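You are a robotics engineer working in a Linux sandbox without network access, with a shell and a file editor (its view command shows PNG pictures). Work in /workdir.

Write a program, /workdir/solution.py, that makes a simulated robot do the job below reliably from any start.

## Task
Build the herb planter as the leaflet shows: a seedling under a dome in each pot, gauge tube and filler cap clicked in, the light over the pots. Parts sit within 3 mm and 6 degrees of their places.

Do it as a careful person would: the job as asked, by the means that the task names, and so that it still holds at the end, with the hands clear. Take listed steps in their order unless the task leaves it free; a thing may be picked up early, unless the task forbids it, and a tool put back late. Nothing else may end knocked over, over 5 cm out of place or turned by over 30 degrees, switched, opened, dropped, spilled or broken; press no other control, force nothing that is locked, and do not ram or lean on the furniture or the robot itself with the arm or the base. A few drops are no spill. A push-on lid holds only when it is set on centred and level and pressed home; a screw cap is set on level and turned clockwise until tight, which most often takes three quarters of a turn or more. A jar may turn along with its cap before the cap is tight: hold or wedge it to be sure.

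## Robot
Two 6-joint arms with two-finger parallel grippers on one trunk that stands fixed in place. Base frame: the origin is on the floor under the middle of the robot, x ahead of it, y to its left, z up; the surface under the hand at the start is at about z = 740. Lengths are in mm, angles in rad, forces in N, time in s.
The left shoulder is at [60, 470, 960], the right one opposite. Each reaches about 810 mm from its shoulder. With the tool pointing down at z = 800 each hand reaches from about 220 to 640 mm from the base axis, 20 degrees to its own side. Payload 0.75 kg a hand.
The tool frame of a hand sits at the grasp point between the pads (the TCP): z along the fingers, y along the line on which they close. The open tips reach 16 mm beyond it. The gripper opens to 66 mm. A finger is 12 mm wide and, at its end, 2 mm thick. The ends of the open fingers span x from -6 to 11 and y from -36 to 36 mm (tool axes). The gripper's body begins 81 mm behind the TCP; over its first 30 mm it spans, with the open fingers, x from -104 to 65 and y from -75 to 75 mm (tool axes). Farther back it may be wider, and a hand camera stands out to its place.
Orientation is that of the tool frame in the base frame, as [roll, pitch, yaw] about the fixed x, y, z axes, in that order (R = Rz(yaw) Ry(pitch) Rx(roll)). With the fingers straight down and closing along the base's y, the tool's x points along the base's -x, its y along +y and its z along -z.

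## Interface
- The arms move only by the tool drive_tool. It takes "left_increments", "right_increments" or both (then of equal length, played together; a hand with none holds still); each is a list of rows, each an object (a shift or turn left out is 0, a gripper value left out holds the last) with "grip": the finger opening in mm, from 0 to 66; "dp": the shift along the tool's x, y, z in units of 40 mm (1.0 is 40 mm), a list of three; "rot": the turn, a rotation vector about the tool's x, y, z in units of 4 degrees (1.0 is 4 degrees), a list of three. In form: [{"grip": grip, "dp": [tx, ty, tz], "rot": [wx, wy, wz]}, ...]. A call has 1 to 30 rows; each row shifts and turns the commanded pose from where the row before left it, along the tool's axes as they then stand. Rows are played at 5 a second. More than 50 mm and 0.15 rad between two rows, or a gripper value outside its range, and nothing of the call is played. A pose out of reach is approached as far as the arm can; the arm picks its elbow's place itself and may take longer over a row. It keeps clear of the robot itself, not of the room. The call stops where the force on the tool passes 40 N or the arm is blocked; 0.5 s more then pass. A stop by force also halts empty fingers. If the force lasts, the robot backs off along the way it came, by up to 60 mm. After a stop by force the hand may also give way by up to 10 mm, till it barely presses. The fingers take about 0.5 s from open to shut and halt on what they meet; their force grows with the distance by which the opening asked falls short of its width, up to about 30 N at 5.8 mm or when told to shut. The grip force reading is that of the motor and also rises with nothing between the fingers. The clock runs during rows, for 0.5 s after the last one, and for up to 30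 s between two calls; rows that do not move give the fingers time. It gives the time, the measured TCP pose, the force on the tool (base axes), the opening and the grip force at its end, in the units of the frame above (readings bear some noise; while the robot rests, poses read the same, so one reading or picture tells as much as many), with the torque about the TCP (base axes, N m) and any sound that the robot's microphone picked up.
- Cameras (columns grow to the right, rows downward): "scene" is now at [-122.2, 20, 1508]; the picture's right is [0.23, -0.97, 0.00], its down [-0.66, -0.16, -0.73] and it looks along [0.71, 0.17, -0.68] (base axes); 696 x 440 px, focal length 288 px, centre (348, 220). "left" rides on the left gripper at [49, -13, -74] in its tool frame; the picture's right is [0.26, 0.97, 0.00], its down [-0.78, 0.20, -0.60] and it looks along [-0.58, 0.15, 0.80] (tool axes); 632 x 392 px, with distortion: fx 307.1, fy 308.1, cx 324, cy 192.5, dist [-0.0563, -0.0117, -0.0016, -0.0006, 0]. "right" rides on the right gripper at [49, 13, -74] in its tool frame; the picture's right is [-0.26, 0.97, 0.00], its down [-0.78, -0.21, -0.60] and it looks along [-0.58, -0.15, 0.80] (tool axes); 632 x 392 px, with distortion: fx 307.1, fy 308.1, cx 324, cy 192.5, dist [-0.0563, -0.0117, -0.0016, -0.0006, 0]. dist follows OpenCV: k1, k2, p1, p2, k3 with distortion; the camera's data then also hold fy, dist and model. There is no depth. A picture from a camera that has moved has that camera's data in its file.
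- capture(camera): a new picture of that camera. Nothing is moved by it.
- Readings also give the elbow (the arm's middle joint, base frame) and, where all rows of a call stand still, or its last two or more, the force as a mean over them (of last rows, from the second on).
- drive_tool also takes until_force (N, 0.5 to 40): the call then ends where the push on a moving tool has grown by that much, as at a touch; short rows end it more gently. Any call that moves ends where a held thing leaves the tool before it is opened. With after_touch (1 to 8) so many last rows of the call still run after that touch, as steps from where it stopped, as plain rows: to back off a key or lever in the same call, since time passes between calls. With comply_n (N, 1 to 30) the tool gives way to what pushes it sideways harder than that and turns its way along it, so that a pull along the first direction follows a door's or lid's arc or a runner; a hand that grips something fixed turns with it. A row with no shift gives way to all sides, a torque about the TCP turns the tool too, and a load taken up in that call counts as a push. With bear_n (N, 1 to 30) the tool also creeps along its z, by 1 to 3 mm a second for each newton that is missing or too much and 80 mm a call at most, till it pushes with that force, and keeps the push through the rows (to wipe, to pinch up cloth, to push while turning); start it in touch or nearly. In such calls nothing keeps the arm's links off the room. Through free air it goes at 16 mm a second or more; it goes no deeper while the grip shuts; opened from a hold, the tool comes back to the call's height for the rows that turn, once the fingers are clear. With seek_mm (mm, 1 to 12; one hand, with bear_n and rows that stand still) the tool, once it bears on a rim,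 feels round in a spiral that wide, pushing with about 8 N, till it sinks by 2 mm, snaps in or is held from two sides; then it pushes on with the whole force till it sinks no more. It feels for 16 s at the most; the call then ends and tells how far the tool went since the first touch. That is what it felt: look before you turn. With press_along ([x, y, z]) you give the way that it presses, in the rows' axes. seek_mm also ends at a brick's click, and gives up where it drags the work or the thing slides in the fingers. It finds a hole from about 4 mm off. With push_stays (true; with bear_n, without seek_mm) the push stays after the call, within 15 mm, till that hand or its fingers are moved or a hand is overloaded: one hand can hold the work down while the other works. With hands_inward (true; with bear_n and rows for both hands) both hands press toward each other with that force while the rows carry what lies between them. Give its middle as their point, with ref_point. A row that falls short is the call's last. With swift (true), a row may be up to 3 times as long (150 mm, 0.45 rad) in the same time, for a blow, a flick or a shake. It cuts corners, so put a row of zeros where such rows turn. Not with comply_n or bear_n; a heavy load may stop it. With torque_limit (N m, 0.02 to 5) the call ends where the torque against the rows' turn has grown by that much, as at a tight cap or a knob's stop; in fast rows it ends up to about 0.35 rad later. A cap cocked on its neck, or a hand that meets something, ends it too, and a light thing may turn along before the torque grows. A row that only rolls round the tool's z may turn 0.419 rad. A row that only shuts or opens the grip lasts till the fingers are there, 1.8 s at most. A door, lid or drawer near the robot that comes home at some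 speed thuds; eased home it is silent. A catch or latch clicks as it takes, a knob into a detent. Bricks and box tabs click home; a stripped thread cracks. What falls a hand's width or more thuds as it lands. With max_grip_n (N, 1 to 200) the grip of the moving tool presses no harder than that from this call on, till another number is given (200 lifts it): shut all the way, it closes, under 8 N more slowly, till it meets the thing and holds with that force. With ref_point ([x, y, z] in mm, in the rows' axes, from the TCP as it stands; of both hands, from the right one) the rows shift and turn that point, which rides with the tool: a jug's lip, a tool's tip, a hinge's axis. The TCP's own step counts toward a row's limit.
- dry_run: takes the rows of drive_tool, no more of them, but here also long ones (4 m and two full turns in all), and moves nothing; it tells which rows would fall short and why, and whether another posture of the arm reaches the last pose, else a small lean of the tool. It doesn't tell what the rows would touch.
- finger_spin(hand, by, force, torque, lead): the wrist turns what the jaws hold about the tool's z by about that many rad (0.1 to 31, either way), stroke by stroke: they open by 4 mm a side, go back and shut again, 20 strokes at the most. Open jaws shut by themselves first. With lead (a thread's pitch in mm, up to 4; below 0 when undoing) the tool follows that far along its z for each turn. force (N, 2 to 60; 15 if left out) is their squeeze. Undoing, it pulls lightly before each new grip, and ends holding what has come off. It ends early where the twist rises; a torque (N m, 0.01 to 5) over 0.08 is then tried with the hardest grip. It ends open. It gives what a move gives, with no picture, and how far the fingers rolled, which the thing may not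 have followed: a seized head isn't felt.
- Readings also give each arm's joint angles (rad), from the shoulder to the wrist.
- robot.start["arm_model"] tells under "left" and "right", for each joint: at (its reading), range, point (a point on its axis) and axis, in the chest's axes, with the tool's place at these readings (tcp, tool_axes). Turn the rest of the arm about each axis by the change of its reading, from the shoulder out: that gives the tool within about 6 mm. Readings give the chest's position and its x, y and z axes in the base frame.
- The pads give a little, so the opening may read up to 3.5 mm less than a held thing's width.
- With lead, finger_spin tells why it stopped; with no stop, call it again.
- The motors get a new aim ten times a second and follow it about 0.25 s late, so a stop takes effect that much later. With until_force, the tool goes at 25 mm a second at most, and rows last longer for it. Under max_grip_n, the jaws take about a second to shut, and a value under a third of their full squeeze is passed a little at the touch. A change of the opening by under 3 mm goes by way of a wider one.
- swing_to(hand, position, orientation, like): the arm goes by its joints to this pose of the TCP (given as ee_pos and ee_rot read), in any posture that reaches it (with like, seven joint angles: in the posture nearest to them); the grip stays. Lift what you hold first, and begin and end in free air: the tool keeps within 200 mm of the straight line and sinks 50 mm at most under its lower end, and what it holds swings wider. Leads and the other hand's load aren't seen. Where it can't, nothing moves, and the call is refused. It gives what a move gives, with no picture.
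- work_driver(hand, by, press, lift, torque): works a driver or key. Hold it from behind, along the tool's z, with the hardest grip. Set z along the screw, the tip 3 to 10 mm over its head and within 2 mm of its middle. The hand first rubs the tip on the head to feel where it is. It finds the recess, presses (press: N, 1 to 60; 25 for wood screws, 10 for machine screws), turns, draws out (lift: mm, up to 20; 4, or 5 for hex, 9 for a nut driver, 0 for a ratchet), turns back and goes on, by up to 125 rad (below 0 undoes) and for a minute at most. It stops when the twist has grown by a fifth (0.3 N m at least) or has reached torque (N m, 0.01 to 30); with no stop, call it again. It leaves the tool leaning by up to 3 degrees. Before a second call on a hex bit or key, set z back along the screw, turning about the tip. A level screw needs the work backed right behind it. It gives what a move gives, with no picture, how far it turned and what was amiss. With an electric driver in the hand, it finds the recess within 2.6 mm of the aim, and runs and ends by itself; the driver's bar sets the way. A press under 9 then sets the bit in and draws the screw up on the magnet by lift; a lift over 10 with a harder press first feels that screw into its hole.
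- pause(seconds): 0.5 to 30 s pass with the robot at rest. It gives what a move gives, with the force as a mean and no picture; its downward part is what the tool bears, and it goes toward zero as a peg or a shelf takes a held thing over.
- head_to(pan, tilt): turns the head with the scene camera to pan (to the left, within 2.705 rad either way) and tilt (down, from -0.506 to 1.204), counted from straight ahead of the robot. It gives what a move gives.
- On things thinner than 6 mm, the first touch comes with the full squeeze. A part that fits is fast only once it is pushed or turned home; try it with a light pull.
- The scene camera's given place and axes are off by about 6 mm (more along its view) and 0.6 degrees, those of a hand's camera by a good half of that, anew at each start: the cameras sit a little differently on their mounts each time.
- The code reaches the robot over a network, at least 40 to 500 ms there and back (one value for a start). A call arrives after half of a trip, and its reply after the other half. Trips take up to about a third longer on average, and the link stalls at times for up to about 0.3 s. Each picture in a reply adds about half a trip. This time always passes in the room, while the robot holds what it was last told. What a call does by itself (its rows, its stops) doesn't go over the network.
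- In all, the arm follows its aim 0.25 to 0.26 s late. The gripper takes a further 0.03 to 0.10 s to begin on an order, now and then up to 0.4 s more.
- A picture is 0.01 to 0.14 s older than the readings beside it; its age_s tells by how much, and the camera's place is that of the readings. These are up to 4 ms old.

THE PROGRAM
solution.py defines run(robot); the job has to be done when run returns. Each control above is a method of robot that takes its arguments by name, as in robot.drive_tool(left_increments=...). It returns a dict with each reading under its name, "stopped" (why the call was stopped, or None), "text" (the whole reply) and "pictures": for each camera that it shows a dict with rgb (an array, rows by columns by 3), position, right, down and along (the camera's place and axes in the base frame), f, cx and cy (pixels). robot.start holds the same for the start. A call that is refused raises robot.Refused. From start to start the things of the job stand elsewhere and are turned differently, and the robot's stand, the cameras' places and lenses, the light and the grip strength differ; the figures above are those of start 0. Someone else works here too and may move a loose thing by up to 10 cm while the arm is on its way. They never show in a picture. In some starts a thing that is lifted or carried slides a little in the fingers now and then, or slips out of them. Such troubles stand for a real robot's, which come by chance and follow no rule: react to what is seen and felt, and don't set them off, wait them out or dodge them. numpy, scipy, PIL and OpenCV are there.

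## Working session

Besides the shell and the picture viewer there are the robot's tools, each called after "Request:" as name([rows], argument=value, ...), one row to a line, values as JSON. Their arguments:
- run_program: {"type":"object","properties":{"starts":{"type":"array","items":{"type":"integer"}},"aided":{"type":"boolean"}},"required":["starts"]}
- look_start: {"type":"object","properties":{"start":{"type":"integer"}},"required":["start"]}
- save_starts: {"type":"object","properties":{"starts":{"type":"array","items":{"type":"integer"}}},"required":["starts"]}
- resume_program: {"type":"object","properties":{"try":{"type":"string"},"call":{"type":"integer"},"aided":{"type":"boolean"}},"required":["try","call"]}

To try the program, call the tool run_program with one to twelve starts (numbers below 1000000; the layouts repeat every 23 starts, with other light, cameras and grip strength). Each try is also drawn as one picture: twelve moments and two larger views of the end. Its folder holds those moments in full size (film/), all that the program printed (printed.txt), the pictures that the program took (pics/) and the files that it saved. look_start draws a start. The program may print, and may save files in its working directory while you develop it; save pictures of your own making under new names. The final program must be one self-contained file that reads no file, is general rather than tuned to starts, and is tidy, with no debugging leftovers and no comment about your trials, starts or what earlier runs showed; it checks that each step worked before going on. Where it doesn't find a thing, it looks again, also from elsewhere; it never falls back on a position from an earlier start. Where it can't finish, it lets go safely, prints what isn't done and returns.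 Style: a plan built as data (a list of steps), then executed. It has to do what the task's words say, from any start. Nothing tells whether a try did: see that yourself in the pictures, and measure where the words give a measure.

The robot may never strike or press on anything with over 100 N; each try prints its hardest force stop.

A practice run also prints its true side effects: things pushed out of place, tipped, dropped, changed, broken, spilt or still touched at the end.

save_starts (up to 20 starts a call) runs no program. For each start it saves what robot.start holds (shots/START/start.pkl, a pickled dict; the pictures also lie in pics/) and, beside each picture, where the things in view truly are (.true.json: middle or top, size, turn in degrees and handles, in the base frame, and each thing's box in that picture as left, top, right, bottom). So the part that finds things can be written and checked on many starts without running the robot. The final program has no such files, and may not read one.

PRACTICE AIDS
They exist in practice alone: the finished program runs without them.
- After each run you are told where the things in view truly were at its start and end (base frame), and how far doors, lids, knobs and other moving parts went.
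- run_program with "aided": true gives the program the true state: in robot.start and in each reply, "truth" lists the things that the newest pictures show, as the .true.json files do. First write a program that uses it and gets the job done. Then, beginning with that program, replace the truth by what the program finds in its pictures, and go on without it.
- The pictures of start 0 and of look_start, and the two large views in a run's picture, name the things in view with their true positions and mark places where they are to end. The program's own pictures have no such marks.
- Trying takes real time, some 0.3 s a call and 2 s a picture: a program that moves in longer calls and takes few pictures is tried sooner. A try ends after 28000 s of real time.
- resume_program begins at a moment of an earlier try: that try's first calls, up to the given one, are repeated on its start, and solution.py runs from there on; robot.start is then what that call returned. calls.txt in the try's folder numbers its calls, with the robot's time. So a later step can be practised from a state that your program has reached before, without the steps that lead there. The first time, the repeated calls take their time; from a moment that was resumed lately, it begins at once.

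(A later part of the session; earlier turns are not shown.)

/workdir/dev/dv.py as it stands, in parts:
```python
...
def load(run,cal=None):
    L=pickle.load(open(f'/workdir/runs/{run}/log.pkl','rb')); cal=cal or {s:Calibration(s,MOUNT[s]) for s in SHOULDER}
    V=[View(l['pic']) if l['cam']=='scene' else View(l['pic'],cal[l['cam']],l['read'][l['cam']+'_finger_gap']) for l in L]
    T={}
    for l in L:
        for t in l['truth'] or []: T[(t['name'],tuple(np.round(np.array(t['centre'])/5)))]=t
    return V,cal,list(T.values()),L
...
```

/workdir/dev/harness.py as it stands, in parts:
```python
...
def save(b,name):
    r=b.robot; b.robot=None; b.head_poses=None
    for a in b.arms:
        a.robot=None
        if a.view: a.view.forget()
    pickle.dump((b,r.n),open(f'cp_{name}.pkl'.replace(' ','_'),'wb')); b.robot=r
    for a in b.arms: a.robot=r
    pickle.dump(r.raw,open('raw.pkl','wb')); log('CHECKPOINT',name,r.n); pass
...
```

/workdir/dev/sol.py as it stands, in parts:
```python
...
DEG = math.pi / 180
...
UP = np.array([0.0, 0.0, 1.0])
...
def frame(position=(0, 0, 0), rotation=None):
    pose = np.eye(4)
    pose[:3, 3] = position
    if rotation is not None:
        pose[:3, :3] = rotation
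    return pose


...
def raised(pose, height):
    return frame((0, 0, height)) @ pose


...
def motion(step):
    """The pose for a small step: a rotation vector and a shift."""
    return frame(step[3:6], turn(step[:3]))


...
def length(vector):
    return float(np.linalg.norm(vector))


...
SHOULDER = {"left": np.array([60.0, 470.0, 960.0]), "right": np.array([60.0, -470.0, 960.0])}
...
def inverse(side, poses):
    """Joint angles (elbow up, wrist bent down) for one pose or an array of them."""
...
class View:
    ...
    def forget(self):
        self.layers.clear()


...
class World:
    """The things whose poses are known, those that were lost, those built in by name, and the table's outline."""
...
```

```bash
cd /workdir/runs; for d in 02[5-9]_* 030_* 031_*; do awk -v d=$d '/route/{name=$3 $4; tilt=$0; sub(/.*tilt /,"",tilt); sub(/ q.*/,"",tilt)} /^[0-9]+ [0-9]+s/{h=""; if ($0~/heard: /){h=$0; sub(/.*heard: /,"",h); sub(/ \|.*/,"",h)}; f=$0; sub(/.*F \[/,"",f); sub(/\].*/,"",f); n=split(f,a," "); fz=a[n]; if (h!="" && name~/fillercap/) hh=hh h} /touched|pressed|rested/{ if (name~/fillercap|gaugetube/) { s=$0; gsub(/ +/," ",s); sub(/ touched/,"\n" d " " name " t" tilt " T",s); sub(/ pressed /," p",s); sub(/ rested/," R",s); printf "%s F%.0f%s", s, fz, (h==""?"":" **" h) } }' $d/trace.txt; done | grep -v 031_start6.gauge | cut -c1-260
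```

```text
028_start0 fillercap t24 T [0.9 1.4 6.5] F4 p10 [ 0.3 -1.5 2.2] F9 p16 [ 0.3 -1.5 1.3] F18 **snap R [ 0.6 -0.2 1.2] F6
028_start0 gaugetube t0 T [0.7 0.6 0.2] F5 **snap p10 [-0.2 -0.3 -0.1] F9 p16 [-0.2 -0.6 -0.1] F15 p22 [-0.4 -0.8 -0.6] F20 R [-0.9 -1.1 -0.8] F-1
031_start1 fillercap t16 T [ 1.2 -0.4 1.4] F6 p10 [-0.1 0.9 1.6] F4 p16 [-1.4 2.5 0.7] F10 **snap R [-1.8 2.3 0.6] F-2
031_start1 gaugetube t0 T [0.1 0.7 0.5] F3 **snap R [-1.2 -1. 0.8] F-2
031_start2 fillercap t24 T [0.7 0.2 2.3] F6 p10 [ 0. -1.8 1.4] F11 **snap R [ 0.2 -1.3 1.5] F3
031_start2 gaugetube t16 T [-2.7 -2.4 7.4] F5 p10 [-6.6 -6.8 5.5] F10 p16 [-7.3 -8. 5.2] F19 p22 [-8.4 -8.8 4.8] F26 p27 [-12.1 -12.7 2.6] F30 R [-9.1 -9.7 2.5] F7
031_start2 gaugetube t16 T [-2.7 -2.9 6.4] F5 p10 [-7.2 -9. 2.3] F7 p16 [-7.1 -8.8 1.9] F20 p22 [-7.4 -8.5 1.8] F27 p27 [-10.3 -11.8 0.1] F27 R [ -8.9 -10. -0.1] F9
031_start2 gaugetube t16 T [ 1.7 0.4 -1.6] F3 p10 [-0.3 -2. -4. ] F2 p16 [-0.7 -2.2 -4.7] F11 **snap R [-0.6 -2. -4.5] F0
031_start3 fillercap t16 T [0.7 1.8 2.1] F5 p10 [-1.9 -1.6 1.3] F9 p16 [-2.4 -1.5 -0.5] F15 **snap R [-2.6 -1.2 -0.4] F1
031_start3 gaugetube t32 T [-4.2 -3.2 2.8] F7 p10 [-9.4 -8. 1.8] F14 p16 [-10.8 -10.1 0.5] F24 p22 [-14.1 -13.3 -2.4] F26
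031_start4 fillercap t32 T [1.8 1.5 6.5] F5 p10 [-0. -1.6 3.8] F8 p16 [-0.1 -1.9 3.3] F15 p22 [-0.4 -3. 2.7] F21 p27 [-0.4 -3.4 2.4] F26 **snap R [ 0. -1.2 2.1] F3 **pop
031_start4 gaugetube t16 T [-4.4 -4.9 4.5] F5 p10 [-6.3 -6.8 4.3] F13 p16 [-10.5 -11.2 3.9] F20 p22 [-10.9 -11.8 3.7] F27 p27 [-13.4 -14.7 0.3] F32 R [-10.5 -10.9 0.6] F9
031_start4 gaugetube t16 T [ 1.9 1.6 -1.1] F8 **snap R [ 1.2 0.9 -1. ] F1
031_start5 fillercap t24 T [0.7 0.8 5.7] F5 p10 [-0.4 -1.7 1.6] F8 p16 [-0.9 -2.4 1.2] F14 **snap R [-0.6 -1.6 1.4] F-0
031_start5 gaugetube t0 T [-5.2 -3.7 8.3] F4 p10 [-8.5 -6.8 4.7] F8 p16 [-8.7 -6.9 4.4] F19 p22 [-8.8 -6.8 4. ] F24 p27 [-13. -9.1 0.9] F28 R [-12.3 -8.1 1.5] F7
031_start5 gaugetube t0 T [ 1. 0.4 -1.3] F3 p10 [ 0.4 -1.5 -4.5] F4 **snap R [ 0.1 -1.8 -4.4] F0
031_start6 fillercap t32 T [0.9 0.8 2.5] F6 p10 [-0.7 -1.2 1.8] F9 **snap R [ 0. -0.6 1.7] F1
```

```bash
cd /workdir/dev; cat > t50.py <<'E'
from harness import *
rows=[]
for f in sorted(glob.glob('/workdir/runs/03[01]*/raw.pkl')):
    raw=pickle.load(open(f,'rb'))
    for (n0,na0,k0,d0,c0),(n,na,k,d,c) in zip(raw,raw[1:]):
        if na!='drive_tool' or na0!='drive_tool': continue
        side='left' if 'left_increments' in k else 'right'
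        r0=k0.get(side+'_increments'); r=k[side+'_increments']
        if not r0 or r0[0].get('grip')!=0 or d['stopped'] or len(r)!=9: continue
        cmd=c.copy()
        for x in r: cmd=cmd@motion(np.r_[np.array(x['rot'])*4*DEG,np.array(x['dp'])*40])
        P=lambda d:frame(d[side+'_ee_pos'],Rotation.from_euler('xyz',d[side+'_ee_rot']).as_matrix())
        a,b=P(d0),P(d)
        qa,qb,ca,cb=inverse(side,np.array([a,b,c,cmd]))
        want=inverse(side,raised(a,30))-qa
        out=(a[:3,3]-SHOULDER[side])*(1,1,0); rr=length(out); out/=rr
        dr=(b-a)[:3,3]
        rows.append(np.r_[rr,dr@out,np.cross(UP,out)@dr,dr[2],want*1e3,(cb-ca-(qb-qa))*1e3,(qa-ca)*1e3,d[side+'_finger_gap']])
R=np.array(rows); np.set_printoptions(precision=0)
for r in R[np.argsort(R[:,0])][::2]: print(r[:4].round(),'want',r[4:10].round(),'dlag',r[10:16].round(),'lag0',r[16:22].round(),r[22])
print(R[:,1:4].mean(0),R[:,1:4].std(0)); np.save('/tmp/R.npy',R)
E
python t50.py | tr -s ' '
```

```text
[193. -5. 1. 27.] want [ 0. -116. -25. -2. 141. 3.] dlag [ -3. -14. -13. -2. 4. 1.] lag0 [ 2. 3. -1. -5. -3. 6.] 30.7
[283. -3. -2. 27.] want [ 0. -108. -4. 106. 92. -124.] dlag [ -2. -19. -7. -4. -2. 1.] lag0 [-3. 3. -1. 4. -1. -5.] 32.2
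[294. -2. 3. 27.] want [ 0. -83. -2. -15. 83. 26.] dlag [ -0. -21. -3. 3. 5. -0.] lag0 [-1. 5. 8. -0. 0. 2.] 32.5
[325. -1. 3. 25.] want [ 0. -89. -19. -72. 96. 87.] dlag [ -1. -22. -12. -9. 4. 11.] lag0 [ 0. 0. 2. -7. -2. 9.] 30.6
[342. -2. -1. 24.] want [ 0. -77. -17. 3. 94. -4.] dlag [ 0. -23. -11. 3. 7. -4.] lag0 [-1. 4. -1. 0. 3. -4.] 15.6
[361. 4. -2. 28.] want [ 0. -97. 3. 121. 45. -146.] dlag [ 1. -23. -2. 20. 8. -16.] lag0 [-0. 3. 11. 5. 2. 1.] 32.7
[366. -3. -0. 23.] want [ 0. -83. -10. 2. 93. -2.] dlag [ -1. -24. -15. -2. 4. 8.] lag0 [-0. 4. 0. -6. -2. 11.] 25.7
[377. -1. 1. 24.] want [ 0. -69. -19. -1. 88. 1.] dlag [ -3. -25. -7. 1. 3. -6.] lag0 [-4. 2. 3. 2. 3. -7.] 49.0
[387. -0. 1. 25.] want [ 0. -75. -17. -44. 87. 53.] dlag [ 0. -24. -9. -3. 2. 3.] lag0 [-0. 4. 3. -0. -1. -3.] 49.0
[400. -2. 1. 25.] want [ 0. -66. -17. -1. 83. 1.] dlag [ -2. -20. -11. -1. 2. -1.] lag0 [-3. 7. 1. -1. -1. -1.] 49.0
[410. -2. -1. 24.] want [ 0. -72. -11. 15. 82. -18.] dlag [ 1. -24. -10. -5. -1. 6.] lag0 [-1. 3. 4. -2. -2. 4.] 42.2
[430. -4. -0. 21.] want [ 0. -64. -11. 2. 75. -2.] dlag [ -2. -29. -14. 3. 5. -6.] lag0 [-2. 7. 2. 1. 1. -1.] 25.5
[436. -2. 2. 22.] want [ 0. -57. -19. -1. 76. 1.] dlag [ -3. -27. -9. -2. 3. -0.] lag0 [-5. 4. 6. -3. -5. -4.] 49.1
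[442. -3. -0. 23.] want [ 0. -62. -17. 2. 79. -2.] dlag [ -1. -24. -13. 4. -1. -3.] lag0 [-2. 5. 1. 2. -3. -1.] 30.3
[448. 6. 3. 30.] want [ 0. -77. 4. -66. 43. 88.] dlag [ -4. -20. -3. -0. 12. -2.] lag0 [-4. 9. 9. 1. 1. -5.] 32.2
[463. -1. 1. 23.] want [ 0. -49. -29. -1. 78. 1.] dlag [ -0. -29. -6. -1. -2. 0.] lag0 [ -0. -11. 2. 8. 2. -2.] 4.6
[465. -1. 0. 24.] want [ 0. -59. -16. 1. 75. -1.] dlag [ -1. -26. -7. -2. -4. -1.] lag0 [-1. 7. 4. 0. -4. -4.] 49.1
[476. -3. 1. 20.] want [ 0. -58. -10. -1. 69. 2.] dlag [ -2. -25. -22. 2. 15. -0.] lag0 [-2. 5. 2. 1. 2. 2.] 41.9
[478. -5. -0. 18.] want [ 0. -51. -12. -0. 63. 0.] dlag [ -2. -42. -3. 3. -3. -5.] lag0 [-3. -8. 1. 19. -4. -8.] 25.7
[493. 5. -8. 37.] want [ 0. -56. 8. 11. 32. 38.] dlag [ -2. -27. -1. 10. 2. -0.] lag0 [-4. 10. 9. 2. -2. -0.] 48.1
[499. -2. -1. 24.] want [ 0. -51. -19. -0. 70. 1.] dlag [ -1. -23. -12. 2. -0. -2.] lag0 [-4. 9. 5. 1. -1. -5.] 30.3
[502. 0. 4. 24.] want [ 0. -60. -19. -67. 59. 85.] dlag [ 0. -25. -23. -16. 6. 16.] lag0 [-1. 5. -0. -6. -1. 3.] 4.7
[509. 1. -0. 21.] want [ 0. -49. -27. 4. 76. -6.] dlag [ -1. -31. -10. 1. 2. -4.] lag0 [-2. 4. 5. 0. -1. -1.] 4.5
[515. -2. 1. 20.] want [ 0. -50. -13. 2. 63. -5.] dlag [ 0. -31. -12. -2. 9. -0.] lag0 [-3. 9. 6. -1. 4. 1.] 25.3
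[516. 2. -2. 23.] want [ 0. -59. -13. 35. 67. -44.] dlag [ -1. -31. -6. 3. -1. 1.] lag0 [-2. 7. 4. 3. -0. 1.] 30.6
[522. -0. -0. 21.] want [ 0. -38. -34. 1. 73. -3.] dlag [ 1. -26. -15. -7. 11. -2.] lag0 [-1. 8. 3. -4. 3. -3.] 4.6
[528. -3. -0. 20.] want [ 0. -47. -20. -0. 66. 0.] dlag [ 0. -23. -26. -1. 16. 1.] lag0 [-2. -4. -6. -6. 7. 1.] 49.4
[535. -3. 1. 22.] want [ 0. -50. -11. -0. 61. 1.] dlag [ -0. -32. -5. -5. -3. 2.] lag0 [ -1. -0. -9. -14. 2. 8.] 42.1
[537. 2. -1. 22.] want [ 0. -57. -13. 25. 68. -31.] dlag [ 0. -31. -9. 4. 6. -7.] lag0 [-0. 8. 4. 3. 2. -4.] 48.5
[569. -1. 3. 19.] want [ 0. -56. -6. -9. 61. 12.] dlag [ -6. -34. -13. 6. 2. 8.] lag0 [-4. 7. -1. 3. -0. 9.] 32.9
[589. 1. -2. 22.] want [ 0. -41. -24. -3. 65. 7.] dlag [ 0. -30. -10. -2. 5. 5.] lag0 [-0. 17. -3. -4. 4. -0.] 48.4
[618. 1. 1. 21.] want [ 0. -44. -19. -1. 63. 1.] dlag [ -1. -36. -3. -2. -5. 2.] lag0 [-3. 6. 11. -4. -3. 2.] 15.5
[627. 1. -2. 20.] want [ 0. -48. -7. -2. 55. 5.] dlag [ -0. -38. -0. -1. -2. 5.] lag0 [-1. 8. 11. -1. -4. 2.] 32.4
[632. 4. 0. 22.] want [ 0. -47. -16. 4. 63. -5.] dlag [ 0. -36. -2. -3. -0. 8.] lag0 [ 4. 9. 6. -3. 2. 6.] 30.6
[680. 3. 1. 21.] want [ 0. -43. -16. 0. 60. -0.] dlag [ -1. -37. -8. -1. 1. -5.] lag0 [-4. 12. -4. 2. 10. -5.] 30.3
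[692. 1. 0. 24.] want [ 0. -44. -14. 1. 58. -2.] dlag [ -1. -33. -4. 1. -6. -6.] lag0 [ -4. 14. 4. 5. -7. -11.] 49.0
[-1. 0. 23.] [3. 2. 4.]
```

```bash
cd /workdir/dev; cat t20.py | head -40; free -m; python - <<'E'
import resource
from harness import *
print(resource.getrusage(0).ru_maxrss/1024)
E
```

```text
from dv import *
import resource
for s in eval(sys.argv[1]):
    V,cal,T,L=load(runof(s)); S=true_things(T); W=World(); t0=time.time()
    F=W.survey(V[0],V[1:])
    print(s,'%.0fs'%(time.time()-t0),resource.getrusage(0).ru_maxrss//1000,'MB',compare(W.things,S),'minrating',min((round(float(f.rating),2),f.thing.shape.name) for f in F),len(F),flush=True)
    cv2.imwrite(f'/tmp/sc{s}.png',draw(V[0],W.things,1)[60:330,90:640])
               total        used        free      shared  buff/cache   available
Mem:            3984         360        3533          13         321        3624
Swap:              0           0           0
80.734375
```

```bash
cd /workdir/dev; cat >> harness.py <<'E'
import fcntl,ctypes,gc
_survey=World.survey
def survey(w,overview,views):
    files=[open(f'/tmp/survey{k}.lock','w') for k in range(3)]; got=None
    with open('/tmp/surveyq.lock','w') as q:
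        fcntl.flock(q,fcntl.LOCK_EX)
        while got is None:
            for f in files:
                try: fcntl.flock(f,fcntl.LOCK_EX|fcntl.LOCK_NB); got=f; break
                except OSError: pass
            else:
                import select; select.select([],[],[],1.0)
    try: return _survey(w,overview,views)
    finally:
        for v in [overview,*views]: v.forget()
        gc.collect(); ctypes.CDLL('libc.so.6').malloc_trim(0)
        for f in files: f.close()
World.survey=survey
E
cat /workdir/solution.py
```

```text
import sys; sys.path.insert(0,'/workdir/dev')
from harness import *
def run(robot):
    whole(robot)
```

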